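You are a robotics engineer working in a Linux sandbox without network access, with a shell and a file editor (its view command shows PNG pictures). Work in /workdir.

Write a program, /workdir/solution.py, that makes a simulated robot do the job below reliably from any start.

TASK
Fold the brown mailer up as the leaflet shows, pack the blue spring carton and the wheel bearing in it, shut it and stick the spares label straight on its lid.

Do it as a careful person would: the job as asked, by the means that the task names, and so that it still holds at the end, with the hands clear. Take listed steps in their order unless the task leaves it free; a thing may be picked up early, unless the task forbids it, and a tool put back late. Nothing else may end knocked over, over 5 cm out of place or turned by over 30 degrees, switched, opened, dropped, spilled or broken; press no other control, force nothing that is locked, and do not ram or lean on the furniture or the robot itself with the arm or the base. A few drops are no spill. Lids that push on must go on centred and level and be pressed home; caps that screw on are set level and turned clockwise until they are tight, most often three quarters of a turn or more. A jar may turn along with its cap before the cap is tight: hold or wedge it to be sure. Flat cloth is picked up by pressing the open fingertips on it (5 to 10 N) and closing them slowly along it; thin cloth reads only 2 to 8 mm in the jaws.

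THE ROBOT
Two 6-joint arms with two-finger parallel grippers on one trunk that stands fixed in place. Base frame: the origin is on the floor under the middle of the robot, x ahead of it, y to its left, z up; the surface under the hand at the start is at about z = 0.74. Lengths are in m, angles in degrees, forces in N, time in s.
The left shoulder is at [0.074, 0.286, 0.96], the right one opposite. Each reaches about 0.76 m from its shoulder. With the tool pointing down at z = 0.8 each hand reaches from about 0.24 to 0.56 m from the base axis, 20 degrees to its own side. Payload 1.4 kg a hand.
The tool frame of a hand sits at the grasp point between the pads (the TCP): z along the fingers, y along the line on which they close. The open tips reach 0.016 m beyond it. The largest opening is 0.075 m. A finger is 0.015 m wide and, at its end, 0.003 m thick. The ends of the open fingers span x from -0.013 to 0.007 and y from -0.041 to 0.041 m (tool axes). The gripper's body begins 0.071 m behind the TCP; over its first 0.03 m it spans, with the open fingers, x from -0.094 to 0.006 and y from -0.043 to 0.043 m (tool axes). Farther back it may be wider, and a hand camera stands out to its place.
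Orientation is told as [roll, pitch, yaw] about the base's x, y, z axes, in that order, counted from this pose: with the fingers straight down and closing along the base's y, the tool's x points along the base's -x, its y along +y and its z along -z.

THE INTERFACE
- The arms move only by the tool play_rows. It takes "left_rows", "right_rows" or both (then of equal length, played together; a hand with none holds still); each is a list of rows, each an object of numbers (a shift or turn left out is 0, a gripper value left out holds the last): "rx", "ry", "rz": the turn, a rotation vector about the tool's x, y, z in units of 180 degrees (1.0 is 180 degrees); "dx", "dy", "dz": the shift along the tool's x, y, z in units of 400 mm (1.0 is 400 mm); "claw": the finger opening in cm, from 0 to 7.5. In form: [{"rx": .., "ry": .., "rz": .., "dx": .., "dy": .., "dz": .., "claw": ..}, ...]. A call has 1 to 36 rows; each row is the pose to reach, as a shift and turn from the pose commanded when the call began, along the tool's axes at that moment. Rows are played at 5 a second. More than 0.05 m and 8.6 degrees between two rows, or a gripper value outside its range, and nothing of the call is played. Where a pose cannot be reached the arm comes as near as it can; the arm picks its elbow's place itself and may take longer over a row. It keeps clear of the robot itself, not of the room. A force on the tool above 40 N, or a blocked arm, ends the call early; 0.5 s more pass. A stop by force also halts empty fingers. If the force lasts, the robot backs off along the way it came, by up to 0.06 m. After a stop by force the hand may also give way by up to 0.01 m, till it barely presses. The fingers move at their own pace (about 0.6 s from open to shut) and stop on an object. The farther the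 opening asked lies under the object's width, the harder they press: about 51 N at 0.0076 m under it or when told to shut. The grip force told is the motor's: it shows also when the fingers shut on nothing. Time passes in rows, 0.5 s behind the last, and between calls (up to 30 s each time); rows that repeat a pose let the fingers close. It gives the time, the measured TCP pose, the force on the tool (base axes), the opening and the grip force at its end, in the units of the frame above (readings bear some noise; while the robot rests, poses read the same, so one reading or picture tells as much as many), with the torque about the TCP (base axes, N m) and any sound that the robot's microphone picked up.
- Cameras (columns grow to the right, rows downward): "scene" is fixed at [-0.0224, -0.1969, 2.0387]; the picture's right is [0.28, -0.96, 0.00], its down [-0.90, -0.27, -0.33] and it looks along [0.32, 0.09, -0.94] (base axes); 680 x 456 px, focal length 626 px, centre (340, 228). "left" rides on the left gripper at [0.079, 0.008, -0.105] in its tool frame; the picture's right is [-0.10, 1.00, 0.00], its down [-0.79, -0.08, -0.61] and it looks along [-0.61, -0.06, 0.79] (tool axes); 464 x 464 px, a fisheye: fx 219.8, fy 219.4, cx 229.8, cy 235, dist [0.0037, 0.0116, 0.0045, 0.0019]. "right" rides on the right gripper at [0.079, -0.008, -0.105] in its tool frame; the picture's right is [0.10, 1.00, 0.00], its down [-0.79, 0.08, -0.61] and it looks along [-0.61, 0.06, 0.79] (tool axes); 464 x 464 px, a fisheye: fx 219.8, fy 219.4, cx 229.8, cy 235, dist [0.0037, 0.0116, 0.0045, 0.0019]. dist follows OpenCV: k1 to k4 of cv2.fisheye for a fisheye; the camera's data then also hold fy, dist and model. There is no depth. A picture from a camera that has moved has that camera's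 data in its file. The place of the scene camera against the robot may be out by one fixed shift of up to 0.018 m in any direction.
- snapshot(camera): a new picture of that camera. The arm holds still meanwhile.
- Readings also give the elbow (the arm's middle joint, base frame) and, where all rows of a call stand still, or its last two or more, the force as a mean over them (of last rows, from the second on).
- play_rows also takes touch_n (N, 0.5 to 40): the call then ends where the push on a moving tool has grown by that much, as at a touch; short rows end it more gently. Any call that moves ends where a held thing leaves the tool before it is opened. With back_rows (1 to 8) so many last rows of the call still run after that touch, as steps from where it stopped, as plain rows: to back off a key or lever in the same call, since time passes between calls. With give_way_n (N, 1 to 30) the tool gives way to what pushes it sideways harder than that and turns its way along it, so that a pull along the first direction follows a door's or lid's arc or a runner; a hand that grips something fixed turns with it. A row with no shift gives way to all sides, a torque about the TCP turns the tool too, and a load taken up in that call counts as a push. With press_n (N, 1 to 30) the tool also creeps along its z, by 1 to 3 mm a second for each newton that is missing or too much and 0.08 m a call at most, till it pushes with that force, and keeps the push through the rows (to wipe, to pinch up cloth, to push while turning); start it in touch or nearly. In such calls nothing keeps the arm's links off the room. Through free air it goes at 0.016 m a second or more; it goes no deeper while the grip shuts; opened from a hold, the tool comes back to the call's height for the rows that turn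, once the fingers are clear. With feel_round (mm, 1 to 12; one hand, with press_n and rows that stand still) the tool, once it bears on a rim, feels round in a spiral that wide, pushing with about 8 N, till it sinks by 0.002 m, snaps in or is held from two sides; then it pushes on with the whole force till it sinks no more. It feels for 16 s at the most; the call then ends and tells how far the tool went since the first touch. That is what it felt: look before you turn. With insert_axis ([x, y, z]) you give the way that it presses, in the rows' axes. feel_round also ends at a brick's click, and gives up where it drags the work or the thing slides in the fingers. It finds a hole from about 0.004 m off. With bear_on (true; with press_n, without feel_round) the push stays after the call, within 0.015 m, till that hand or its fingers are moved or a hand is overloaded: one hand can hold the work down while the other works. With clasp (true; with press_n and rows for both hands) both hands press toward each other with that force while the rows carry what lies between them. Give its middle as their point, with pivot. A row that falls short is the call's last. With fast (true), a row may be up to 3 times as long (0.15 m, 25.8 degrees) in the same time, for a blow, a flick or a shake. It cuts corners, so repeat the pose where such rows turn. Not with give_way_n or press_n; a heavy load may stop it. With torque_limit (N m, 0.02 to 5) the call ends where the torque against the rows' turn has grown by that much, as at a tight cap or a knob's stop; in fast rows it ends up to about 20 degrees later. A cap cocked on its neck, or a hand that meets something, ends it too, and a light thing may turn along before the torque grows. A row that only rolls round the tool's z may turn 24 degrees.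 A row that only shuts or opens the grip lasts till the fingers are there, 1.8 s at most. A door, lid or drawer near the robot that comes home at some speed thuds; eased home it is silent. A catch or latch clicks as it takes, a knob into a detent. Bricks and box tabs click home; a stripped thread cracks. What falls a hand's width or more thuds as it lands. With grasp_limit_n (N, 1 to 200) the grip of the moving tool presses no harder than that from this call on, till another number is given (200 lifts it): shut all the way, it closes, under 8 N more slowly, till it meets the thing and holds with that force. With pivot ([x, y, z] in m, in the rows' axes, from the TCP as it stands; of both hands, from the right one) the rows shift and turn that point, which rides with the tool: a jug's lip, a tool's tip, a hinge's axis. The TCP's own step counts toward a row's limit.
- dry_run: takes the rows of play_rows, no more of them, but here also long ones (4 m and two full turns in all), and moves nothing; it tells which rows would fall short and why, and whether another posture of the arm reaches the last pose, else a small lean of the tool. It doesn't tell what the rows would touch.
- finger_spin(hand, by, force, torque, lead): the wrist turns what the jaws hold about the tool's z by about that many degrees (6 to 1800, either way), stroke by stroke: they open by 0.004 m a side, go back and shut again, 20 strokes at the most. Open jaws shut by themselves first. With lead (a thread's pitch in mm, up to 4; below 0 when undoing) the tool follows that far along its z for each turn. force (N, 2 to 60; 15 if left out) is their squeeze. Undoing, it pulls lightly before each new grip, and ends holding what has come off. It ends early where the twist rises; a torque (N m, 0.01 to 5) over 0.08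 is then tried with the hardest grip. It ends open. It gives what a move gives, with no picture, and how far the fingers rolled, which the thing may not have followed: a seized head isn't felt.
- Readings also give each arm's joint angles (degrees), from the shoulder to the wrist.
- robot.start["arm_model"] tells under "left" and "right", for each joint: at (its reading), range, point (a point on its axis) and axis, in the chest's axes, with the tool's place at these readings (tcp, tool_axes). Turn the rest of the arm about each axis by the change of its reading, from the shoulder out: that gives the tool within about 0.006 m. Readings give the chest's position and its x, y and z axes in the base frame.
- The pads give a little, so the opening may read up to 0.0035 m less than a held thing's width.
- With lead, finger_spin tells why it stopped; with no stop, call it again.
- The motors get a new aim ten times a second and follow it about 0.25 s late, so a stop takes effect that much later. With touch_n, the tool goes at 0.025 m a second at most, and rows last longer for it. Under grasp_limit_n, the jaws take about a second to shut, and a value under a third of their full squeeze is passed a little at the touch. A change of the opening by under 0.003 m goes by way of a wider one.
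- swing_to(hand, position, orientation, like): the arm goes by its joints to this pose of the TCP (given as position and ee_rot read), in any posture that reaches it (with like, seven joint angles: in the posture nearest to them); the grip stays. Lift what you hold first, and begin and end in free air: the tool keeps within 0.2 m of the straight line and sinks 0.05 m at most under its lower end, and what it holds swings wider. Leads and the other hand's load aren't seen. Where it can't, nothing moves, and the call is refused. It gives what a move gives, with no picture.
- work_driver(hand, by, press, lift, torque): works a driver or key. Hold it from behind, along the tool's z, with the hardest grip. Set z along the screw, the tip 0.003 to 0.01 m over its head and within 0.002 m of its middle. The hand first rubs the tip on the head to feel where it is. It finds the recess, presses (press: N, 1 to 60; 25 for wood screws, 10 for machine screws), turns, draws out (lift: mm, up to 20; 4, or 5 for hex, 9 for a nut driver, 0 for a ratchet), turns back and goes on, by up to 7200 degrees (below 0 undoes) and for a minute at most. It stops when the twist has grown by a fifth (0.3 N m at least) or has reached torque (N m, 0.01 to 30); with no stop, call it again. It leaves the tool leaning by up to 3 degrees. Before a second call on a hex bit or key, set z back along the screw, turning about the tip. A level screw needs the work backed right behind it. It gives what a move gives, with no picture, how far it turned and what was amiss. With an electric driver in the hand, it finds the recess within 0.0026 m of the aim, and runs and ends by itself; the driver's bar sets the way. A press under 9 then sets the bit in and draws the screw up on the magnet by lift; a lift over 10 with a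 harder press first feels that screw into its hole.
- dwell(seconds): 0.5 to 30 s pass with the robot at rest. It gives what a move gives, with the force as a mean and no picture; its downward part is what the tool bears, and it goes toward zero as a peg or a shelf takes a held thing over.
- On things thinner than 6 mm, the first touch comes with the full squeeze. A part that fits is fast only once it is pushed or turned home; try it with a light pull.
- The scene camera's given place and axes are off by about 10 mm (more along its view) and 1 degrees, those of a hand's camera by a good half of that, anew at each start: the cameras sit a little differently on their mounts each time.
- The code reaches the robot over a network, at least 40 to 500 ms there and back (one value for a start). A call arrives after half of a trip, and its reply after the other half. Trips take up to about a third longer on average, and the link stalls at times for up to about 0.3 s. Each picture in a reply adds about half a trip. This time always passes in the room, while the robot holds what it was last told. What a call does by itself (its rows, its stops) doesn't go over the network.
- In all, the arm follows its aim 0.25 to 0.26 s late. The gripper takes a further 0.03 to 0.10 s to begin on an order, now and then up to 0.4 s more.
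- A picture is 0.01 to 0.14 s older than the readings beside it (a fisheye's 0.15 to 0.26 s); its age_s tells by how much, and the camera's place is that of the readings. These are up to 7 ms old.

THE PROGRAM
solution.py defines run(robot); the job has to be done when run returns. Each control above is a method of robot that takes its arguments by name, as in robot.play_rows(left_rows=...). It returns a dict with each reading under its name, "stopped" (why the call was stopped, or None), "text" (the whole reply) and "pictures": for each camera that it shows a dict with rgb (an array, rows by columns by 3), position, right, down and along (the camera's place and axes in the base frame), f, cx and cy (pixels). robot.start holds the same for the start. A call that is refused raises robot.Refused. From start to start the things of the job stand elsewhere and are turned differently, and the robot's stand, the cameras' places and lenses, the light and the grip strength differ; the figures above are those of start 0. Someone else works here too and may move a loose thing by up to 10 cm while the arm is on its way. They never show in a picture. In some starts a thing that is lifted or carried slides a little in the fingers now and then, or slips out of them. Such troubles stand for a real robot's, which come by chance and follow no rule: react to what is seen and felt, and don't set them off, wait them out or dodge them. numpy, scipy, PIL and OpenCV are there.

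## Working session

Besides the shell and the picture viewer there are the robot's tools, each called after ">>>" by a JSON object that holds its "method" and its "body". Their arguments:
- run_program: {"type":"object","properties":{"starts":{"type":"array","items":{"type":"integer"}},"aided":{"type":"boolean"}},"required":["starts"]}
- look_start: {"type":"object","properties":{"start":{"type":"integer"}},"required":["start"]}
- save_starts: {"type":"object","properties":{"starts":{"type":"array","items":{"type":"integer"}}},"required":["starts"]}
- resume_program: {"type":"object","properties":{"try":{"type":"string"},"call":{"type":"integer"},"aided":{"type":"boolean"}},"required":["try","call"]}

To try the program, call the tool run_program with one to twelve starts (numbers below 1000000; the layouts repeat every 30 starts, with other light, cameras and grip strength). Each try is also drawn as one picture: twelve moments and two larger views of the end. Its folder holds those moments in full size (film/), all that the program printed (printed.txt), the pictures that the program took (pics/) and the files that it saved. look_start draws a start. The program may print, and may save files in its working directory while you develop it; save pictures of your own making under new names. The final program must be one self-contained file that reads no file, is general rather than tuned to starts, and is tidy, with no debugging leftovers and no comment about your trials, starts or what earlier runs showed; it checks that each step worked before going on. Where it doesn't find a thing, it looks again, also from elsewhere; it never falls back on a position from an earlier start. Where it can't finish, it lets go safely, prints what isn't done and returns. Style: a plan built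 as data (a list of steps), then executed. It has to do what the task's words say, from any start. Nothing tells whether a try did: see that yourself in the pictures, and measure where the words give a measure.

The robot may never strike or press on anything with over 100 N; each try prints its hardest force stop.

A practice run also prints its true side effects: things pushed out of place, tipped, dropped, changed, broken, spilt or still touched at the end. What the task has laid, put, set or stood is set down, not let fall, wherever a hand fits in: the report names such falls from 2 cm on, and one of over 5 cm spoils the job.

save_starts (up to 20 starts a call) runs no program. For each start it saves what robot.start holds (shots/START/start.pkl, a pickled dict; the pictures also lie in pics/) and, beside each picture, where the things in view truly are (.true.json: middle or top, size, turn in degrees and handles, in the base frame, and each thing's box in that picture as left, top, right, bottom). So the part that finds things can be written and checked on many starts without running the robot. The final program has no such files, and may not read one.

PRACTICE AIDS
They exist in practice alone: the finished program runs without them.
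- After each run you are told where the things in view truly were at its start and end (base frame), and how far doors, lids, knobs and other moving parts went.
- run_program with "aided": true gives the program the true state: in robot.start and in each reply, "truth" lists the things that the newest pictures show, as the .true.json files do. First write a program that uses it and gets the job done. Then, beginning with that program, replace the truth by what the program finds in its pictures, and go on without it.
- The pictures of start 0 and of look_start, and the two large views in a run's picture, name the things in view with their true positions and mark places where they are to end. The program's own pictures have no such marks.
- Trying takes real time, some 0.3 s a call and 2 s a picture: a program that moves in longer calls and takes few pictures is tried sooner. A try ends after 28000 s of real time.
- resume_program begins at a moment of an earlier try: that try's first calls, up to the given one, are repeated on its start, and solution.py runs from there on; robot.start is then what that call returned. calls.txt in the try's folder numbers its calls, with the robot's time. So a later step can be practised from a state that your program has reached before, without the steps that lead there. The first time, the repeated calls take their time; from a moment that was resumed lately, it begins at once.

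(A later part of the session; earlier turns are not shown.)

```bash
cd /workdir && cat src/rig.py src/spots.py
```

```text
# ---------------------------------------------------------- moving the hands

class Spot:
    """Where a hand is to be, what it pushes with there, how far it is open, and how the mailer then is."""

    def __init__(self, pose, point=(0, 0, TIP), force=(0, 0, 0), claw=None, box=None, folds=None, touch=()):
        self.pose, self.point, self.force = pose, np.asarray(point, float), np.asarray(force, float)
        self.claw, self.box, self.folds, self.touch = claw, box, folds or {}, touch


def other(side):
    return SIDES[1 - SIDES.index(side)]


class Rig:
    """The two arms and the cameras, commanded in true places."""

    def __init__(self, robot):
        self.robot, self.reply = robot, robot.start
        self.world = World(robot.start)
        self.aim = {s: self.joints(s) for s in SIDES}
        self.things, self.clicks = {}, 0
        self.whites = {camera: np.full(3, 255.0) for camera in robot.start["pictures"]}
        self.holder = self.held_box = self.load = self.station = self.label = None
        self.finished = set()

    def joints(self, side):
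        return self.world.chains[side].solve(tool_reading(self.reply, side))

    def tool(self, side):
        return self.world.true_tool(side, self.joints(side))

    def gap(self, side):
        return self.reply[side + "_finger_gap"]

    def command(self, side, spot, q=None):
        """Joint aims that put the hand on the spot, leaning into the spot's force."""
        q = self.world.readings_for(side, spot.pose) if q is None else q
        wrench = np.r_[spot.force, np.cross(spot.pose[:3, :3] @ spot.point, spot.force)]
        return q + np.degrees(self.world.chains[side].jacobian(q)[1].T @ wrench / STIFFNESS)

    def balls(self, side, q=None, gap=None, aim=None):
        """An arm's balls where they truly are, and where the robot's own guard takes them to be."""
        chain, gap = self.world.chains[side], self.gap(side) if gap is None else gap
        q, aim = (self.joints(side), self.aim[side]) if q is None else (q, q if aim is None else aim)
        return arm_balls(chain, q, self.world.true_tool(side, q), gap), arm_balls(chain, aim, chain.forward(aim), gap)

    def room(self, balls, mate, panels, touch=None):
        """The least distance from an arm to anything else, and to what.

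        At work (touch names the panels that the fingers may meet) the table and the fingers need less of it.
        """
        centres = balls[0]
        card, table = BLANK.distances(panels, centres) - RADII, centres[:, 2] - RADII - TABLE
        if touch is not None:
            lying = panels[:, 2, 2] > 0.995
            card += 0.012 * (lying[:, None] | IS_FINGER)
            card[np.outer(lying | [name in touch for name in BLANK.names], IS_FINGER)] = 1.0
            table = table[~IS_FINGER] + 0.012
        gaps = dict(zip(BLANK.names, card.min(1)), table=table.min(), trunk=min((trunk_distance(c) - RADII)[:-4].min() for c in balls))
        gaps.update({b.name: (b.distance(centres) - RADII + 0.012 * IS_FINGER * (b.name in (touch or ()))).min()
                     for b in self.things.values()})
        if mate is not None:
            gaps["other arm"] = min((cdist(own, others) - radii[:, None] - radii).min()
                                    for own, others, radii in zip(balls, mate, (RADII + 0.002, WIDE_RADII)))
        return min((gap, name) for name, gap in gaps.items())

    def reach(self, side, spot):
        """How well the joints allow a spot, a degree counting as 2 mm, and what limits it."""
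        chain, q = self.world.chains[side], self.world.readings_for(side, spot.pose)
        aim = self.command(side, spot, q) if spot.force.any() else q
        slack = np.minimum(chain.slack(q), chain.slack(aim)) - (0, 0, 12, 0, 10, 0)
        stretch = min(chain.spare(q), chain.spare(aim)) - 0.007
        return min((slack.min() * 0.002, f"joint {slack.argmin() + 1}"), (stretch, "full stretch")), q, aim

    def margin(self, side, spots, mate=None, least=-1.0):
        """How well a hand can work at these spots (m of room), and what limits it; gives up below least."""
        worst, gap, chain, postures = (1.0, ""), 0.03, self.world.chains[side], []
        for spot in spots:
            limit, q, aim = self.reach(side, spot)
            worst = min(worst, limit)
            postures.append((q, aim))
            if worst[0] < least:
                return worst
        for spot, (q, aim) in zip(spots, postures):
            gap = gap if spot.claw is None else spot.claw
            panels = self.world.supposing(spot.box, spot.folds)
            worst = min(worst, self.room(self.balls(side, q, gap, aim), mate, panels, spot.touch),
                        ((0.115 - apart(chain.forward(q), chain.forward(aim))[0]) / 2, "softness"))
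            if worst[0] < least:
                break
        return worst

    def rows(self, side, aims, step, swing, by_joints=False):
        """Rows through joint aims (each with its opening), at most step (m) and swing (degrees) apart."""
        chain, q, out = self.world.chains[side], self.aim[side], []
        for goal, claw in aims:
            goal = np.clip(goal, chain.limits[:, 0] + 1, chain.limits[:, 1] - 1)
            pose, end = chain.forward(q), chain.forward(goal)
            count = max(1, int(np.ceil(max(np.divide(apart(pose, end), (step, swing))))))
            while True:
                shares = np.arange(1, count + 1) / count
                poses = [chain.forward(q + s * (goal - q)) if by_joints else blend(pose, end, s) for s in shares]
                if all(d < min(0.049, 1.2 * step) and a < 8.4 for d, a in map(apart, [pose] + poses, poses)):
                    break
                count += 1
            out += [(p, claw) for p in poses]
            q = goal
        return out

    def play(self, paths, rest=1, **options):
        """Play rows for one hand or both; tells whether all of them were reached."""
        count = max(map(len, paths.values())) + rest
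        paths = {s: rows + rows[-1:] * (count - len(rows)) for s, rows in paths.items()}
        for first in range(0, count, 36):
            call = {}
            for side, rows in paths.items():
                call[side + "_rows"] = []
                for pose, claw in rows[first:first + 36]:
                    change = inverse(self.world.chains[side].forward(self.aim[side])) @ pose
                    values = (*change[:3, 3] / 0.4, *rotvec(change[:3, :3]) / np.pi)
                    row = dict(zip(("dx", "dy", "dz", "rx", "ry", "rz"), map(float, values)))
                    call[side + "_rows"].append(row if claw is None else {**row, "claw": float(claw) * 100})
            aims = {s: self.world.chains[s].solve(rows[first:first + 36][-1][0]) for s, rows in paths.items()}
            if not self.heed(self.robot.play_rows(**call, **options), aims):
                return False
        return True

    def heed(self, reply, aims):
        """Take in a reply. A stop makes both hands forget their aims, so the one that stood still gets its own back."""
        still = {s: q for s, q in self.aim.items() if s not in aims}
        short = [s for s in SIDES if reply["stopped"] or any(k.startswith(s + " hand out of reach") for k in reply)]
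        self.reply, self.clicks = reply, self.clicks + reply.get("heard", "").count("click")
        self.aim.update({**aims, **{s: self.joints(s) for s in short}})
        if reply["stopped"] and len(still) == 1 and self.holder and self.holder.side in still:
            self.play({s: self.rows(s, [(q, None)], 0.02, 5) for s, q in still.items()}, 0)
        return not short

    def dwell(self, seconds):
        self.heed(self.robot.dwell(seconds=seconds), {})

    def path(self, side, spots, step=0.03, swing=7.0):
        return self.rows(side, [(self.command(side, s), s.claw) for s in spots], step, swing)

    def move(self, side, spots, step=0.03, swing=7.0, rest=1, **options):
        return self.play({side: self.path(side, spots, step, swing)}, rest, **options)

    def trace(self, side, spots, lead=(0, 0, 0)):
        """Go through spots one by one, aiming ahead by a lead that grows with how far the hand falls short."""
        for spot in spots:
            ahead = copy(spot)
            ahead.pose = frame(None, lead) @ spot.pose
            self.move(side, [ahead], 0.006, 3, 2)
            lead = np.clip(lead + 0.6 * (carry(spot.pose, spot.point) - carry(self.tool(side), spot.point)), -0.01, 0.01)
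        return lead

    def route(self, side, goal, gap, clear):
        """Joint postures that lead a hand through free air to the goal, or None."""
        chain, start = self.world.chains[side], self.joints(side)
        mate, panels = self.balls(other(side)), self.world.panels()

        def room(q):
            return self.room(self.balls(side, q, gap), mate, panels)[0]

        ends = [(chain.forward(q), room(q)) for q in (start, goal)]

        def free(a, b):
            for share in np.linspace(0, 1, int(np.abs(b - a).max() / 3) + 2)[1:]:
                q = a + share * (b - a)
                need = min(clear, *(r - 0.002 + 0.25 * apart(pose, chain.forward(q))[0] for pose, r in ends))
                if room(q) < need:
                    return False
            return True

        def lifted(q, lift, draw):
            pose = chain.forward(q)
            q = chain.solve(frame(None, lift * UP - draw * pose[:3, 2]) @ pose)
            return np.clip(q, chain.limits[:, 0] + 4, chain.limits[:, 1] - 4)

        if free(start, goal):
            return [goal]
        ways = [(lift, draw) for lift in (0.0, 0.04, 0.09, 0.16, 0.24) for draw in (0.0, 0.05, 0.11)]
        outs = [q for q in (lifted(start, *w) for w in ways) if free(start, q)]
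        ins = [q for q in (lifted(goal, *w) for w in ways) if free(q, goal)]
        home = chain.solve(parking(side))
        for via in ([], [lifted((start + home) / 2, 0.1, 0)], [home]):
            for legs in sorted(([a, *via, b] for a in outs for b in ins),
                               key=lambda legs: np.abs(np.diff([start, *legs, goal], axis=0)).sum())[:60]:
                if all(map(free, legs, legs[1:])):
                    return legs + [goal]
        return None

    def travel(self, side, spot, rest=2, **options):
        """Take a hand to a spot through free air."""
        gap = max(self.gap(side), spot.claw or 0)
        for clear in (0.03, 0.014, 0.005):
            legs = self.route(side, self.command(side, spot), gap, clear)
            if legs:
                return self.play({side: self.rows(side, [(q, spot.claw) for q in legs], 0.04, 8.0, True)}, rest, **options)
        return False

    def shoot(self, camera):
        shot = Shot(self.robot.snapshot(camera=camera)["pictures"][camera], camera, self.world)
        self.world.arrive(shot)
        return self.prepare(shot)

    def prepare(self, shot):
        """Give a picture its true place and its white, and rule out the arms in it."""
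        shot.pose = self.world.camera(shot)
        for side in SIDES:
            chain, (centres, _) = self.world.chains[side], self.balls(side)
            shot.hide(centres, RADII + (0.001 if side == shot.camera else 0.01))
            shot.hide(np.linspace(centres[-1], chain.points[1], 7), np.full(7, 0.055))
        if self.whites[shot.camera].max() > 240:
            self.whites[shot.camera] = min(self.whites[shot.camera], shot.table_colour(), key=np.sum)
        shot.white = self.whites[shot.camera]
        return shot


def parking(side):
    sign = 1 if side == "left" else -1
    return frame(attitude(40 * sign, -15, 0), (0.33, 0.5 * sign, 0.96))


# ------------------------------------------------------ where the fingers go

Stance = namedtuple("Stance", "side name flip pitch along lag", defaults=[0.0])
Stick = namedtuple("Stick", "toward follow lean camera out up")
SIGN = {"left": -1, "right": 1}
LENGTH = {"front wall": 59.0, "tuck flap": 54.0, "left inner wall": 57.8, "right inner wall": 57.8}
SCOOP_LEAN, SCOOP_GAP, DEEP, UPRIGHT = 52.0, 30.0, 30.0, 88.0
LOWEST = 90 - SCOOP_LEAN
FLAP_BEND, TUCK_DEPTH, TUCK_GAP, BACKING = 104.0, 32.0, 44.0, 26.0
SKIN = np.array([(x, finger * (3 + 0.25 * s), 16 - s) for s in range(0, 76, 2) for finger in (-1, 0, 1)
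                 for x in np.linspace(6, -2 - 0.77 * s, 5)]) / 1000
PACK_PITCH, ITEM_SQUEEZE, RAISED = -35.0, 30, 20.0
PACKED = {"carton": (-0.029, 0.005), "bearing": (0.031, 0.005)}
LABEL_PLACE = (0.017, 0.0, 0.0622)


def settled(angle):
    """Where a crease comes to rest after it was bent this far."""
    return 0.565 * (angle - 9)


def raised(pose, millimetres):
    return frame(None, millimetres / 1000 * UP) @ pose


def assuming(spots, folds):
    for spot in spots:
        spot.folds = {**folds, **spot.folds}
    return spots


class Site:
    """Spots at a crease that lies on the table: u outward from it and z up, in mm.

    The stance tells which finger is the outer one, how the hand is pitched and where along the crease it works.
    """

    def __init__(self, box, stance):
        k = BLANK.index[stance.name]
        self.box, self.stance = box, stance
        across = stance.flip * BLANK.runs[k]
        self.frame = box @ frame(np.c_[np.cross(across, UP), across, UP], BLANK.pivots[k] * (1, 1, 0))

    def spot(self, u, z, lean=0.0, finger=0, gap=0.0, push=(0, 0), claw=None, folds=None, touch=None):
        """The middle of the fingertips, or the outer (1) or inner (-1) one, at u and z."""
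        flip, pitch, along = self.stance[2:5]
        axes = turn((1, 0, 0), -flip * lean) @ attitude(pitch=pitch)
        point = np.array([0.004, flip * finger * gap / 2000, TIP])
        pose = self.frame @ frame(axes, np.array([along, flip * u, z]) / 1000 - axes @ point)
        return Spot(pose, point, self.frame[:3, :3] @ (0, flip * push[0], push[1]),
                    None if claw is None else claw / 1000, self.box, folds, touch or (self.stance.name,))

    def on(self, angle, radius=DEEP, press=0.0, claw=None, folds=None):
        """The fingers along the flap as it stands at this angle."""
        cos, sin = cos_sin(angle)
        return self.spot(radius * cos, 1.5 + radius * sin, 90 - angle, push=(0, -press), claw=claw,
                         folds={self.stance.name: angle} if folds is None else folds)

    def prising(self, height, roll, gap, press=0.0, claw=None):
        return self.spot(LENGTH[self.stance.name] - 68, 3 + height, -roll, -1, gap, (0, -press), claw)

    def scooping(self, inside, height, push=0.0):
        return self.spot(LENGTH[self.stance.name] - inside, height, SCOOP_LEAN, 1, SCOOP_GAP, (-push, 0), SCOOP_GAP)

    def pick_up_path(self):
        return [self.prising(0, -3.5, 74, 21, 74), self.prising(0, 17, 60, 20, 60), self.scooping(-14, 4),
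                self.scooping(14, 4), self.on(70, 45, 4, 3)]

    def bend_path(self, first, last):
        return [self.on(first, 72, claw=SCOOP_GAP)] + [self.on(a, press=4, claw=3) for a in steps(first, last, 35)]


def handle(box, stance, wall=UPRIGHT, push=(0, 0), lag=None, lid=0.0, back=0.0, claw=None, flap=None):
    """The tuck flap between the fingers, with the back wall at this angle and the hand lag degrees further round."""
    lag = stance.lag if lag is None else lag
    flap = lag if flap is None else flap
    links = ((59.2, wall), (109.3, wall + lid), (DEEP, wall + lid + flap), (back, wall + lid + lag))
    u, z = sum(length * np.array(cos_sin(angle)) for length, angle in links)
    return Site(box, stance._replace(name="back wall")).spot(
        u, 1.5 + z, 90 - wall - lid - lag, push=push, claw=claw,
        folds={"back wall": wall, "lid": lid, "tuck flap": flap}, touch=("tuck flap",))


def holding(box, stance, press=0.0, wall=UPRIGHT):
    """A hand that has the mailer by its front wall, by its tuck flap or by a finished side wall."""
    if stance.name == "front wall":
        return Site(box, stance).on(wall, press=press)
    if stance.name == "tuck flap":
        return handle(box, stance, wall, (0, -press))
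    return astride(box, stance, 0, press)


def side_panels(side):
    return [f"{side} {n}" for n in ("outer wall", "wall top", "inner wall", "front ear", "back ear")]


def astride(box, stance, back=0.0, press=0.0, claw=None):
    """The fingers on both sides of a finished side wall, or drawn back from there."""
    spot = Site(box, stance).spot(-3.4, DEEP, push=(0, -press), claw=claw, touch=side_panels(stance.name.split()[0]))
    spot.pose = spot.pose @ frame(None, (0, 0, -back / 1000))
    return spot


def floor_finger(box, yaw, pitch, along, height, press=0.0):
    """The shut fingers over the middle of the floor, pointing down and toward the lid."""
    axes, point = attitude(90 + yaw, pitch), np.array([0.004, 0, TIP])
    pose = box @ frame(axes, np.array([along, -6 - 0.6 * max(height - 16, 0), height]) / 1000 - axes @ point)
    return Spot(pose, point, -press * UP, 0.0, box, None, ("floor",))


def sweeping(world, box, name, stick, angle, off=0.0, push=0.0, folds=None):
    """The shut fingers against the outside of an ear or a wing that stands at this angle."""
    sign, k = SIGN[name.split()[0]], BLANK.index[name]
    toward, camera = stick.toward - stick.follow * max(angle, 0), stick.camera
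    if sign < 0:
        toward, camera = 180 - toward, 180 - camera
    cos, sin = cos_sin(toward)
    axes = box[:3, :3] @ turn((-sin, cos, 0), stick.lean) @ attitude(camera + 180)
    folds = {**(folds or {}), name: angle}
    panel = world.supposing(box, folds)[k]
    pose = frame(axes, carry(panel, (sign * stick.out / 1000, stick.up / 1000, 0)) - axes @ (0.002, 0, TIP))
    skin = carry(inverse(panel) @ pose, SKIN)
    depth = skin[BLANK.panel_at(skin) == k, 2].max(initial=0.0) + off / 1000
    return Spot(frame(None, -depth * panel[:3, 2]) @ pose, force=push * panel[:3, 2], claw=0, box=box, folds=folds,
                touch=(name,))


STICKS = {"front ear": [Stick(-35, 0, 28, -80, 127, -85)],
          "back ear": [Stick(-8, 0.45, 53, -95, 127, 85)],
          "lid wing": [Stick(t, f, lean, camera, 120, 180) for lean in (55, 68, 42) for t, f in ((0, 0.45), (-20, 0.3))
                       for camera in (-95, -60)]}


def tipped(box, side, angle):
    """The mailer stood up on the crease of one side."""
    return box @ about((0, SIGN[side], 0), (SIGN[side] * 0.0933, 0, CARD / 2), angle)


class Roll:
    """The spots of one hand that stands a side wall up and rolls it over the ears."""

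    def __init__(self, box, side, pitch=-34):
        self.site = Site(box, Stance(side, f"{side} outer wall", -SIGN[side], pitch, 0))
        self.names = side_panels(side)

    def spot(self, u, z, lean, finger, gap, folds, push=(0, 0), claw=None):
        return self.site.spot(u, z, lean, finger, gap, push, gap if claw is None else claw,
                              dict(zip(self.names, folds)), self.names)

    def under(self, angle, flap, radius=104.0, push=1.2):
        cos, sin = cos_sin(angle)
        return self.spot(radius * cos + 4 * sin, radius * sin - 4 * cos, np.interp(angle, (40, 88), (38, 45)), 0, 0,
                         (max(flap, angle + 5), 0, 0), (-push * sin, push * cos))

    def opening(self):
        return [self.spot(9, 96, 45, 0, 0, (88, 0, 0), (-1.2, 0))] + [
            self.spot(3, 94, 45, -1, gap, (90, 0, 0), (-1.5, 0)) for gap in (12, 24, 36, 48, 60)]

    def over(self):
        return [self.spot(-12, 94, 45, -1, 60, (90, 10, 10), (-3, -1)),
                self.spot(-26, 88, 45, -1, 60, (90, 20, 20), (-3, -2)),
                self.spot(2.5, 35, 45, 1, 60, (90, 35, 35), (-2, -3))]

    def down(self):
        return [self.spot(2.5, z, lean, 1, gap, (90, fold, fold), (-1, -3))
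                for lean, gap, z, fold in ((30, 52, 32, 48), (15, 46, 28, 62), (0, 40, 23, 72))]

    def shutting(self):
        return [self.spot(2, 21, 0, 1, gap, (90, 90, 90), (0, -1)) for gap in (34, 27, 21)] + [
            self.spot(2, 21, 0, 1, 9, (90, 90, 90), claw=0)]

    def seating(self, claw):
        return self.spot(-3.4, 16, 0, 0, 0, (90, 90, 90), (0, -5 if claw == 0 else 0), claw)

    def leaving(self):
        spots = [self.spot(u, z, lean, 0, 34, (90, 90, 90)) for u, z, lean in ((-3, 18, 0), (-3, 50, 7), (-6, 82, 22))]
        for spot, forward in zip(spots, (0, 0.012, 0.012)):
            spot.pose = frame(None, -forward * self.site.box[:3, 1]) @ spot.pose
        return spots

    def topping(self, height, press=0.0):
        """The side of the shut fingers across the top of the wall."""
        return self.spot(-21, 60 + height, 52, 0, 0, (90, 90, 90), (0, -press))

    def outline(self):
        return [self.under(10, 20, 145, 0), self.under(45, 20), self.opening()[-1], self.over()[-1], *self.down()[1:]]


def straddling(box, stance, wall, lid, flap, gap=TUCK_GAP, axis=None, off=0.0):
    """The front fingertip on the outside of the tuck flap, pushing as its crease and the lid's need it.

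    Unless the fingers' angle is given (as axis, 90 being upright), the back fingertip lies on the lid.
    """
    up, along, over = (np.array(cos_sin(a)) for a in (wall, wall + lid, wall + lid + flap))
    outward, top = np.array([over[1], -over[0]]), np.array([along[1], -along[0]])
    corner = (0, 1.5) + 59.2 * up + 109.3 * along
    tip = corner + TUCK_DEPTH * over + (1.5 + off) * outward
    if axis is None:
        axis = wall + lid - 90 + np.degrees(np.arcsin(((corner - tip) @ top + 1.5) / gap))
    tip += 3 * max(np.dot(cos_sin(axis + 90), -outward), 0) * outward
    bent, leaning = 3.1 * max(flap - settled(FLAP_BEND), 0), 150 * min(lid / 9, 1) + 0.4 * lid
    cos, sin = cos_sin(flap)
    push = -bent / TUCK_DEPTH * outward + (leaning - bent * (1 + 109.3 * cos / TUCK_DEPTH)) / (109.3 * sin) * over
    return Site(box, stance).spot(*tip, 90 - axis, -1, gap, push * (off == 0), gap,
                                  {"back wall": wall, "lid": lid, "tuck flap": flap}, ("tuck flap", "lid"))


def on_lid(box, stance, lid, axis, gap, height=0.0, press=0.0):
    """The back fingertip on the front of the lid, whose flap is in the mailer."""
    cos, sin = cos_sin(lid)
    u, z = (-80 * sin + (1.5 + height) * cos, 60.7 + 80 * cos + (1.5 + height) * sin)
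    return Site(box, stance).spot(u, z, 90 - axis, 1, gap, (-press * cos, -press * sin), gap,
                                  {"back wall": 90, "lid": lid, "tuck flap": np.interp(lid, (70, 90), (97, 88))},
                                  ("tuck flap", "lid"))


def backing(box, stance, off=0.0, height=0.0, press=0.0):
    """The open hand behind the back wall, with its fingertips on the table."""
    return Site(box, stance).spot(BACKING + off, height, -2, -1, 74, (0, -press), 74, touch=("back wall", "lid"))


def dabbing(label, yaw, x, y, height, press=0.0):
    """The shut fingers on a point of the label (mm from its middle)."""
    axes, point = attitude(yaw, -35), np.array([0.005, 0, TIP])
    return Spot(frame(axes, carry(label, np.array([x, y, height]) / 1000) - axes @ point), point, -press * UP, 0, touch=("lid",))


def grip_on(name, yaw, pitch, short=0.0, roll=0.0):
    """The hand's pose in an item's frame, perhaps short of its middle and leaning to one side."""
    axes = turn(UP, yaw) @ turn((1, 0, 0), roll) @ attitude(0, pitch)
    low = 0.0035 + 0.035 * abs(cos_sin(roll)[1]) - ITEMS[name][2] / 2
    return frame(axes, low * UP - axes @ (0.004, 0, TIP) + axes[:, 0] * (1, 1, 0) * (0.004 + short))


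class Tab(Site):
    """Spots at the free end of the label: u outward from that end and z over the label, in mm."""

    def __init__(self, label, stance):
        self.box, self.stance = None, stance
        across = np.array([0.0, -stance.flip, 0.0])
        self.frame = label @ frame(np.c_[np.cross(across, UP), across, UP], (0, -LABEL[1] / 2, 0))

    def taking(self, lean):
        """From the free air in front of the feeder, round the label's end, and off with it."""
        way = ((22, 22 * cos_sin(lean)[0], 30), (2, 2, 30), (-11, 0, 30), (-8, 7, 0), (0, 14, 0), (15, 34, 0), (25, 90, 0))
        return [self.spot(u, z, lean, claw=claw, touch=("feeder",) * (u < 5)) for u, z, claw in way]

    def laying(self, lean):
        """Down till the label's far half lies on the lid, and away from its end."""
        way = ((-21, 90, 0), (-21, 40, 0), (-20, 17, 0), (-20, 19, 16), (-5, 21, 16), (8, 32, 16), (12, 80, 16))
        return [self.spot(u, z, lean, claw=claw, touch=("lid",)) for u, z, claw in way]
```

```bash
cd /workdir && cat src/push.py src/moves.py
```

```text
# ------------------------------------------------ pushing the flat blank into place

BALANCE, FRICTION_RADIUS = np.array([0.0, 0.049, 0.0]), 0.14
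STROKE = np.arange(0.0, 0.201, 0.02)
SLIDE_PRESS = 2.3


def planar(points):
    return points[..., 0] + 1j * points[..., 1]


def spatial(points, height=TABLE):
    return np.stack([points.real, points.imag, np.full(np.shape(points), height)], -1)


def push_points():
    """Points on the blank's free edges with room for a fingertip, each with its inward direction."""
    for panel, outline in enumerate(BLANK.outlines):
        ends = planar(outline)
        for a, b in zip(ends, np.roll(ends, -1)):
            way, count = (b - a) / abs(b - a), int(abs(b - a) / 0.03 + 0.2)
            for point, inward in product(a + (b - a) * (np.arange(count) + 0.5) / max(count, 1), (1j * way, -1j * way)):
                before = point - inward * np.add.outer((0.003, 0.012, 0.024), (-0.009j, 0.009j))
                if (BLANK.panel_at(spatial(before)) < 0).all():
                    yield panel, point - planar(BALANCE), inward


class Stroke:
    """A fingertip's path along with the blank's motion, all from the blank's point of balance and in its axes."""

    def __init__(self, panel, point, inward, slant):
        force = inward * np.exp(1j * np.radians(slant))
        spin = (point.conjugate() * force).imag / FRICTION_RADIUS ** 2 + 1e-4
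        pole = 1j * force / spin
        self.turns = spin / abs(force + 1j * spin * point) * STROKE
        self.shifts = pole * (1 - np.exp(1j * self.turns))
        self.tips = pole + (point - pole) * np.exp(1j * self.turns)
        self.ways, self.panel, self.inward = np.gradient(self.tips), panel, inward

    def after(self, box, count):
        middle = frame(None, BALANCE)
        return box @ middle @ frame(turn(UP, np.degrees(self.turns[count])), spatial(self.shifts[count], 0)) @ inverse(middle)

    def spots(self, box, axes, count):
        """Down behind the edge, along the table and up again."""
        tips = np.r_[self.tips[0] - 0.015 * self.inward, self.tips[:count + 1]] - 0.004 * self.inward
        tips = carry(box, BALANCE + spatial(tips, 0))
        ways = np.diff(tips, axis=0) / np.linalg.norm(np.diff(tips, axis=0), axis=1, keepdims=True)
        back = tips[-1] - 0.006 * ways[-1]
        return [sliding(axes, tips[0] + 0.018 * UP), sliding(axes, tips[0]), sliding(axes, tips[0], 0 * UP),
                *(sliding(axes, tip, way) for tip, way in zip(tips[1:], ways)),
                sliding(axes, back), sliding(axes, back + 0.04 * UP)]


def sliding(axes, tip, way=None):
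    """The shut fingertips at a place; if given a way, sliding lightly along the table."""
    point = np.array([0.003, 0, TIP])
    return Spot(frame(axes, tip - axes @ point), point, 0 * UP if way is None else SLIDE_PRESS * (way - UP), 0, touch=())


def trails(chain, spot, ways):
    """Whether friction lifts the fingertip rather than digs it in, for each of these ways."""
    jac = chain.jacobian(chain.solve(spot.pose))[1]
    jac = jac[:3] + np.cross(jac[3:].T, spot.pose[:3, :3] @ spot.point).T
    give = jac / STIFFNESS @ jac.T
    return give[2, 2] - ways @ give[2] > 0.0025


def push_attitudes(chain, tip, yaws=(0,)):
    bearing = np.degrees(np.angle(planar(tip - chain.points[0])))
    return [attitude(bearing + yaw, pitch, roll) for yaw in yaws for roll in (0, 18, -18) for pitch in (-12, -35, 8)]


class Grid:
    """Values at evenly spaced points of the table's plane, in layers."""

    def __init__(self, low, high, step, layers):
        self.low, self.step = low, step
        self.points = np.add.outer(np.arange(low.real, high.real, step), 1j * np.arange(low.imag, high.imag, step))
        self.values = np.zeros((layers, *self.points.shape), "f4")

    def coordinates(self, angles, points):
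        cells = (points - self.low) / self.step
        return np.broadcast_arrays(angles / (2 * np.pi) % 1 * len(self.values), cells.real, cells.imag)

    def index(self, angles, points):
        return np.ravel_multi_index([np.rint(c).astype(int) for c in self.coordinates(angles, points)], self.values.shape,
                                    ("wrap", "clip", "clip"))

    def at(self, angles, points):
        return self.values.ravel()[self.index(angles, points)]


class PushPlan:
    """For each place of the flat blank, how many pushes it is from one where the left hand can pick up the tuck flap."""

    def __init__(self, rig):
        self.rig = rig
        self.strokes = [Stroke(*edge, slant) for edge in push_points() for slant in (-11, 11)]
        self.rim = planar(BLANK.points[BLANK.neighbour < 0][::5] - BALANCE)
        self.free = Grid(-0.6j, 0.95 + 0.7j, 0.005, 1)
        points = spatial(self.free.points)
        self.free.values[0] = np.min([points[..., 0] - 0.09, *(b.distance(points) for b in rig.things.values())], 0)
        self.reach = {side: self.reach_map(side) for side in SIDES}
        self.cost = Grid(0.22 - 0.24j, 0.64 + 0.34j, 0.02, 36)
        angles, places = np.broadcast_arrays(np.radians(np.arange(0, 360, 10))[:, None, None], self.cost.points)
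        room = self.room(angles, places).ravel()
        goal = self.goals(angles, places, room.reshape(places.shape) > 0.01)
        prices, ends = [], []
        for stroke in self.strokes:
            turned, moved, reached = self.follow(stroke, angles[..., None], places[..., None])
            index = self.cost.index(turned, moved)
            prices.append(self.price(room[index], reached[0] | reached[1])[..., 2::2].astype("f4"))
            ends.append(index[..., 2::2].astype("i4"))
        prices, ends = np.concatenate(prices, -1), np.concatenate(ends, -1)
        rest = 2.5 * np.abs(places - planar(carry(rig.station, BALANCE))) + np.abs(wrap(np.degrees(angles) - heading(rig.station))) / 100
        values = ended = np.where(goal, rest, 40.0)
        for _ in range(14):
            self.cost.values[:] = np.minimum(gaussian_filter(values, 0.6, mode=("wrap", "nearest", "nearest")), values + 1.2)
            values = np.minimum(ended, (prices + self.cost.values.ravel()[ends]).min(-1))

    def reach_map(self, side):
        """Where, and in which of eight directions, a hand can slide its fingertips."""
        grid, chain = Grid(0.16 - 0.56j, 0.8 + 0.6j, 0.04, 8), self.rig.world.chains[side]
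        ways = spatial(np.exp(2j * np.pi * np.arange(8) / 8), 0)
        for cell in np.argwhere(self.rig.on_table(spatial(grid.points)) > 0):
            tip, good = spatial(grid.points[tuple(cell)]), grid.values[(slice(None), *cell)]
            for axes in push_attitudes(chain, tip):
                spot = sliding(axes, tip)
                if not good.all() and self.rig.margin(side, [spot], None, 0.008)[0] > 0.008:
                    good[trails(chain, spot, ways)] = 1
        return grid

    def room(self, angles, places):
        """How far the blank is from the other things, or from tipping off the table."""
        rims = places[..., None] + np.exp(1j * angles[..., None]) * self.rim
        return np.minimum(self.free.at(0, rims).min(-1), self.rig.on_table(spatial(places)) - 0.035)

    def goals(self, angles, places, free):
        yaws = np.rint(wrap(np.degrees(angles)))
        edges = np.round((places + 0.23j * np.exp(1j * angles)) / 0.03) * 0.03

        @cache
        def good(edge, yaw):
            box = placed(edge.real, edge.imag, yaw) @ frame(None, (0, -0.279, 0))
            return self.rig.pick_up_way(box, "tuck flap", ("left",), 0.016, 0.016) is not None

        goal = free & (np.abs(yaws + 5) < 30) & (edges.imag > 0.14) & (edges.real > 0.33)
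        goal[goal] = [good(*state) for state in zip(edges[goal], yaws[goal])]
        return goal

    def follow(self, stroke, angle, place):
        """The blank's turns and places along a stroke, and how far each hand can go with it."""
        axes = np.exp(1j * angle)
        reached = [np.minimum.accumulate(self.reach[side].at(angle + np.angle(stroke.ways), place + axes * stroke.tips) > 0, -1)
                   for side in SIDES]
        return angle + stroke.turns, place + axes * stroke.shifts, reached

    @staticmethod
    def price(room, reached):
        """What a stroke costs up to each of its points, from the room along it."""
        least = np.minimum.accumulate(room, -1)
        allowed = reached & (least >= np.minimum(0.005, room[..., :1] - 0.004))
        return np.where(allowed, 0.7 + 2.5 * STROKE + 40 * np.clip(np.minimum(0.03, room[..., :1]) - least, 0, None), 99)

    def options(self, box):
        """The pushes that can be made from here, the best first: cost, hand, stroke and its last point."""
        angle, place, out = np.radians(heading(box)), planar(carry(box, BALANCE)), []
        for stroke in self.strokes:
            turned, moved, reached = self.follow(stroke, angle, place)
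            left = map_coordinates(self.cost.values, self.cost.coordinates(turned, moved), order=1, mode="grid-wrap")
            for side, reach in zip(SIDES, reached):
                costs = self.price(self.room(turned, moved), True) + left + 0.7 * ~reach
                out += [(costs[k], side, stroke, k) for k in range(1, len(STROKE)) if costs[k] < 35]
        return sorted(out, key=lambda option: option[0])


# ------------------------------------------------------------- working the card

SURPRISE = 45.0


class Fail(Exception):
    """A step can't be done."""


def need(thing, trouble):
    if thing is None:
        raise Fail(trouble)
    return thing


class Hands(Rig):
    """The moves that the steps of the job are made of."""

    def choose(self, options, judge, enough=0.025, least=0.002):
        """The first option with room enough, else the one with the most; None if none has any."""
        best, most = None, (least, "none")
        for option in options:
            room = judge(option, most[0])
            if room[0] > most[0]:
                best, most = option, room
            if room[0] >= enough:
                break
        self.chosen = most
        return best

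    @staticmethod
    def worst(least, *tests):
        """The least room of several tests, taken in turn till one falls below least."""
        out = (1.0, "")
        for test in tests:
            out = min(out, test())
            if out[0] < least:
                break
        return out

    @contextmanager
    def without(self, *names):
        """Leave these things out of account for a while."""
        things = self.things
        self.things = {name: thing for name, thing in things.items() if name not in names}
        try:
            yield
        finally:
            self.things = things

    def balls_at(self, side, spot, gap=0.003):
        return self.balls(side, self.world.readings_for(side, spot.pose), spot.claw or gap, self.command(side, spot))

    def fits(self, boxes, folds=None):
        """The least distance of the mailer, at these places, from the other things."""
        rims = np.vstack([BLANK.rim(self.world.supposing(box, folds or {}))[::2] for box in boxes])
        return min([(trunk_distance(rims).min(), "trunk")] + [(b.distance(rims).min(), b.name) for b in self.things.values()])

    def on_table(self, points):
        """How far points lie inside the table's near and left edges."""
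        return ((points - self.things["wall"].pose[:3, 3])[..., :2] * (1, -1)).min(-1)

    def pick_up_way(self, box, name, sides, enough=0.025, least=0.002):
        """The stance in which a hand can pick up a flat flap, if there is one."""
        def judge(stance, least):
            spots = Site(box, stance).pick_up_path()
            tip = Site(box, stance).spot(LENGTH[name] + 6, 0).pose[:3, 3]
            return min(self.margin(stance.side, spots, None, least), (2 * self.on_table(tip), "table's edge"))

        alongs = (35, -35, 60, -60) if name == "front wall" else (0,)
        return self.choose(self.stances(name, (-15, -25, -5), alongs, sides), judge, enough, least)

    def site(self, stance):
        return Site(self.world.box(), stance)

    def stances(self, name, pitches, alongs=(0,), sides=SIDES):
        return [Stance(s, name, f, p, a) for p, a, s, f in product(pitches, alongs, sides, (1, -1))]

    def look(self, camera):
        """Take a picture and fit the mailer and the arm to it."""
        shot = self.shoot(camera)
        self.fit(shot)
        return shot

    def fit(self, shot):
        world = self.world
        fit = follow_edges(world, shot)
        if fit.share < 0.8 or fit.surprise > SURPRISE:
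            x = world.moved(locate(shot, mailer_looks(world), world.box(), 0.13, 40, 2).pose)
            fits = [follow_edges(w, shot, x, 10) for w in (world, world.loosened(0.05, 15))]
            fit = max([fit, *fits], key=lambda f: (f.count > 25) * f.share - f.surprise / SURPRISE / 10)
        shot.fit, shot.found = fit, fit.count > 25 and fit.share > 0.6
        if shot.found:
            world.absorb(fit.x, fit.cov)
            shot.pose = world.camera(shot)
        return shot.found

    def inspect(self, camera, *names):
        """Look at the mailer, and take these panels to stand at other angles where that suits the picture clearly better."""
        shot = self.look(camera)
        evidence = shot.evidence("card")

        def gain(angle):
            change = (silhouette(shot, self.world.supposing(None, {name: angle})) - outline) * evidence
            return change.sum() - 0.5 * np.abs(change).sum()

        for name in names:
            outline = silhouette(shot, self.world.panels())
            best = max((a for a in range(0, 106, 7) if abs(a - self.world.fold(name)) > 10), key=gain)
            if gain(best) > (25 if camera == "scene" else 150):
                self.world.put_fold(name, best, 8)
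                self.fit(shot)
        return shot

    def expect(self, folds, spread):
        for name, angle in folds.items():
            self.world.put_fold(name, angle, spread)

    def go(self, side, spot, rest=2):
        if not self.travel(side, spot, rest):
            raise Fail(f"the {side} hand can't get to its place")

    def arrive(self, side, place, thing=None):
        """Go to a spot that is given against the mailer or another thing, and see from there that it hasn't moved."""
        spot = place()
        self.go(side, spot)
        if thing is None:
            self.find_mailer(side)
        elif not self.see(thing, self.look(side)):
            raise Fail(f"the {thing} isn't where it was")
        if np.greater(apart(place().pose, spot.pose), (0.028, 15)).any() or apart(self.tool(side), spot.pose)[0] > 0.045:
            raise Fail(f"the {thing or 'mailer'} has moved")

    def park(self, side):
        if apart(self.tool(side), parking(side))[0] > 0.05:
            self.go(side, Spot(parking(side)), 0)

    def shifted(self, side, up=0.0, back=0.0, claw=None):
        """The hand's present pose, raised and drawn back along its fingers (mm)."""
        tool = self.tool(side)
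        return Spot(frame(None, (up * UP - back * tool[:3, 2]) / 1000) @ tool, claw=None if claw is None else claw / 1000)

    def insist(self, side, spots, *args, **options):
        """A move through which the card may spring from between the fingers, which stops a call."""
        for spot in spots:
            self.move(side, [spot], *args, **options) or self.move(side, [spot], *args, **options)

    def holds_card(self, side):
        return 0.001 < self.gap(side) < 0.005

    def holds_wall(self, side):
        return 0.005 < self.gap(side) < 0.014

    def prise(self, stance, roll):
        """Pinch a flat flap's edge against a finger pressed on its crease, and tilt it up a little."""
        side = stance.side
        self.arrive(side, lambda: self.site(stance).prising(14, -3.5, 74, claw=74))
        site = self.site(stance)
        if self.move(side, [site.prising(0, -3.5, 74), site.prising(0, -3.5, 74, 21)], 0.006, 2.5):
            self.move(side, [site.prising(0, -3.5, 70, 21, 0)], rest=4, grasp_limit_n=16)
            for angle in (8, roll):
                if self.gap(side) > 0.04:
                    self.move(side, [site.prising(0, angle, self.gap(side) * 1000, 22.5 - 0.19 * angle)], 0.012, 5, 0)
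        self.move(side, [self.shifted(side, 3, 0, 74), self.shifted(side, 3, 12), self.shifted(side, 10, 30)], 0.015, 4)
        self.world.loosen_box(0.004, 1.5)
        self.expect({stance.name: max(5.0, self.world.fold(stance.name))}, 4)

    def scoop(self, stance):
        """Slide the lower finger under a prised flap's edge, shut, and turn the flap up."""
        side = stance.side
        self.arrive(side, lambda: self.site(stance).scooping(-14, 14))
        self.move(side, [self.site(stance).scooping(-8, 4.5)], 0.004, 2.5)
        self.look(side)
        site, radius = self.site(stance), LENGTH[stance.name] - 11
        self.move(side, [site.scooping(8, 4, 1), site.scooping(14, 4.5, 1)], 0.004, 2.5)
        self.move(side, [site.spot(radius * 0.83, radius * 0.6, SCOOP_LEAN, claw=0)], rest=4, grasp_limit_n=200)
        if self.holds_card(side):
            self.move(side, [site.on(a, radius, 4) for a in steps(LOWEST, 72, 10)], 0.015)
            self.expect({stance.name: 30}, 8)
        self.move(side, [site.on(42, radius, 1), site.on(42, radius, claw=36), site.on(42, 75)], 0.015)
        self.world.loosen_box(0.008, 2.5)

    def grasp(self, stance):
        """Take a raised flap deep between the fingers."""
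        side = stance.side
        self.arrive(side, lambda: self.site(stance).on(max(LOWEST, self.world.fold(stance.name)), 74, claw=SCOOP_GAP, folds={}))
        site, angle = self.site(stance), max(LOWEST, self.world.fold(stance.name))
        self.move(side, [site.on(angle, 70, folds={}), site.on(angle, folds={})], 0.012)
        self.move(side, [site.on(angle, claw=0)], rest=4, grasp_limit_n=200)
        if not self.holds_card(side):
            raise Fail(f"the {side} hand missed the {stance.name}")
        self.holder, self.held_box = stance, site.box
        return site, angle

    def bend(self, site, first, last, press=4.0):
        return self.move(site.stance.side, [site.on(a, press=press) for a in steps(first, last, 10)], 0.015, rest=2)

    def release(self, site, angle):
        self.move(site.stance.side, [site.on(angle, DEEP + 2, claw=36), site.on(angle, 76)], 0.012)
        self.holder = None

    def handle_now(self, stance, lowest, back=0.0, claw=None):
        """The spot that takes the tuck flap where it stands on the lid, the fingers being turned up at least so far."""
        wall, lid, flap = map(self.world.fold, ("back wall", "lid", "tuck flap"))
        return handle(self.world.box(), stance, wall, lag=max(flap, lowest - wall - lid), lid=lid, back=back, claw=claw, flap=flap)

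    def seize(self, stance, lowest):
        """Take the tuck flap on the lifted lid."""
        side = stance.side
        self.arrive(side, lambda: self.handle_now(stance, lowest, 55, 50))
        self.move(side, [self.handle_now(stance, lowest, 45), self.handle_now(stance, lowest)], 0.012)
        self.move(side, [self.handle_now(stance, lowest, claw=0)], rest=4, grasp_limit_n=200)
        if not self.holds_card(side):
            raise Fail(f"the {side} hand missed the tuck flap")
        self.holder, self.held_box = stance, self.world.box()

    def take_handle(self, stance):
        """Take the tuck flap and hold the back wall upright by it."""
        self.seize(stance, 105)
        first = self.handle_now(stance, 105)
        first.force = -5 * UP
        self.move(stance.side, [first], rest=1)
        self.world.loosen_box(0.006, 1.5)
        self.expect({"back wall": UPRIGHT, "lid": 0, "tuck flap": stance.lag}, 3)

    def take_wall(self, stance):
        """Take the mailer by a finished side wall."""
        side = stance.side
        self.arrive(side, lambda: astride(self.world.box(), stance, 58, claw=40))
        box = self.world.box()
        self.move(side, [astride(box, stance, 50), astride(box, stance)], 0.012)
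        self.move(side, [astride(box, stance, claw=0)], rest=7, grasp_limit_n=20)
        if not self.holds_wall(side):
            raise Fail(f"the {side} hand missed the side wall")
        self.holder, self.held_box = stance, box
        self.world.loosen_box(0.002, 1)

    def hold(self, stance):
        """See to it that the mailer is held down by this hand and panel."""
        if self.holder and self.holder[:2] != stance[:2]:
            self.let_go()
        if not self.holder:
            if self.margin(stance.side, [holding(self.world.box(), stance)], self.balls(other(stance.side)))[1] == "other arm":
                self.park(other(stance.side))
            {"tuck flap": self.take_handle, "front wall": self.grasp}.get(stance.name, self.take_wall)(stance)
            self.steady()

    def steady(self):
        """Press the held mailer down, see where it has come to lie, and bring its wall upright there."""
        self.hold_down()
        self.find_mailer()
        slid = carry(inverse(self.held_box), self.world.box()[:3, 3])[1]
        if abs(slid) > 0.002 and self.holder.name == "tuck flap":
            self.held_box = self.held_box @ frame(None, (0, slid, 0))
            self.hold_down()

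    def hold_down(self, press=6.0, wall=UPRIGHT):
        self.move(self.holder.side, [holding(self.held_box, self.holder, press, wall)], 0.012, 5, 2)
        if press and self.gap(self.holder.side) < 0.001:
            raise Fail("the mailer has slipped from the fingers")

    def let_go(self):
        side, stance = self.holder.side, self.holder
        self.hold_down(0)
        if stance.name == "front wall":
            self.release(Site(self.held_box, stance), UPRIGHT)
        elif stance.name != "tuck flap":
            self.move(side, [astride(self.held_box, stance, 2, claw=36), astride(self.held_box, stance, 58)], 0.012)
        else:
            self.move(side, [handle(self.held_box, stance, claw=56, back=3), handle(self.held_box, stance, back=55)], 0.012)
            self.expect({"back wall": 84, "lid": 2, "tuck flap": stance.lag - 4}, 5)
        self.holder = None
        self.world.loosen_box(0.002, 1)

    def shift_box(self, goal):
        """The holding hand slides the mailer to another place."""
        motion = goal @ inverse(self.world.box())
        if np.greater(apart(goal, self.world.box()), (0.008, 3)).any():
            start, self.held_box = self.held_box, motion @ self.held_box
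            way = [raised(blend(start, self.held_box, s), 2) for s in np.linspace(0, 1, 5)]
            self.move(self.holder.side, [holding(b, self.holder) for b in way + [self.held_box]], 0.015, 5)
            self.world.put_box(*goal[:2, 3], heading(goal), 0.007, 3)
            self.steady()

    def sweep_path(self, box, name, stick, last, folds=None):
        return [sweeping(self.world, box, name, stick, a, 26 * (a == 0), folds=folds) for a in steps(0, last, 42)]

    def sweep(self, side, name, stick, last, push, nudges=0):
        """Push an ear or a wing round with the shut fingers, far enough for it to stay square."""
        def spot(angle, off=0.0, force=0.0):
            return sweeping(self.world, self.world.box(), name, stick, angle, off, force)

        self.arrive(side, lambda: spot(self.world.fold(name), 26))
        first = self.world.fold(name)
        self.move(side, [spot(first, 16), spot(first, 2)], 0.012)
        self.move(side, [spot(a, 0, push) for a in steps(first, 120, 12)], 0.012, 5, 0)
        self.move(side, [spot(a, 0, push) for a in steps(120, last, 12)[1:]], 0.012, 5, 0 if nudges else 12)
        self.trace(side, [spot(last, 0, push)] * nudges)
        self.move(side, [spot(a) for a in steps(last, 80, 14)] + [spot(80, 8)], 0.02, rest=0)
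        self.move(side, [self.shifted(side, 30, 25)], 0.02)
        self.expect({name: settled(last)}, 5)
        self.world.loosen_box(0.003, 1.5)
        self.inspect(side, name)
```

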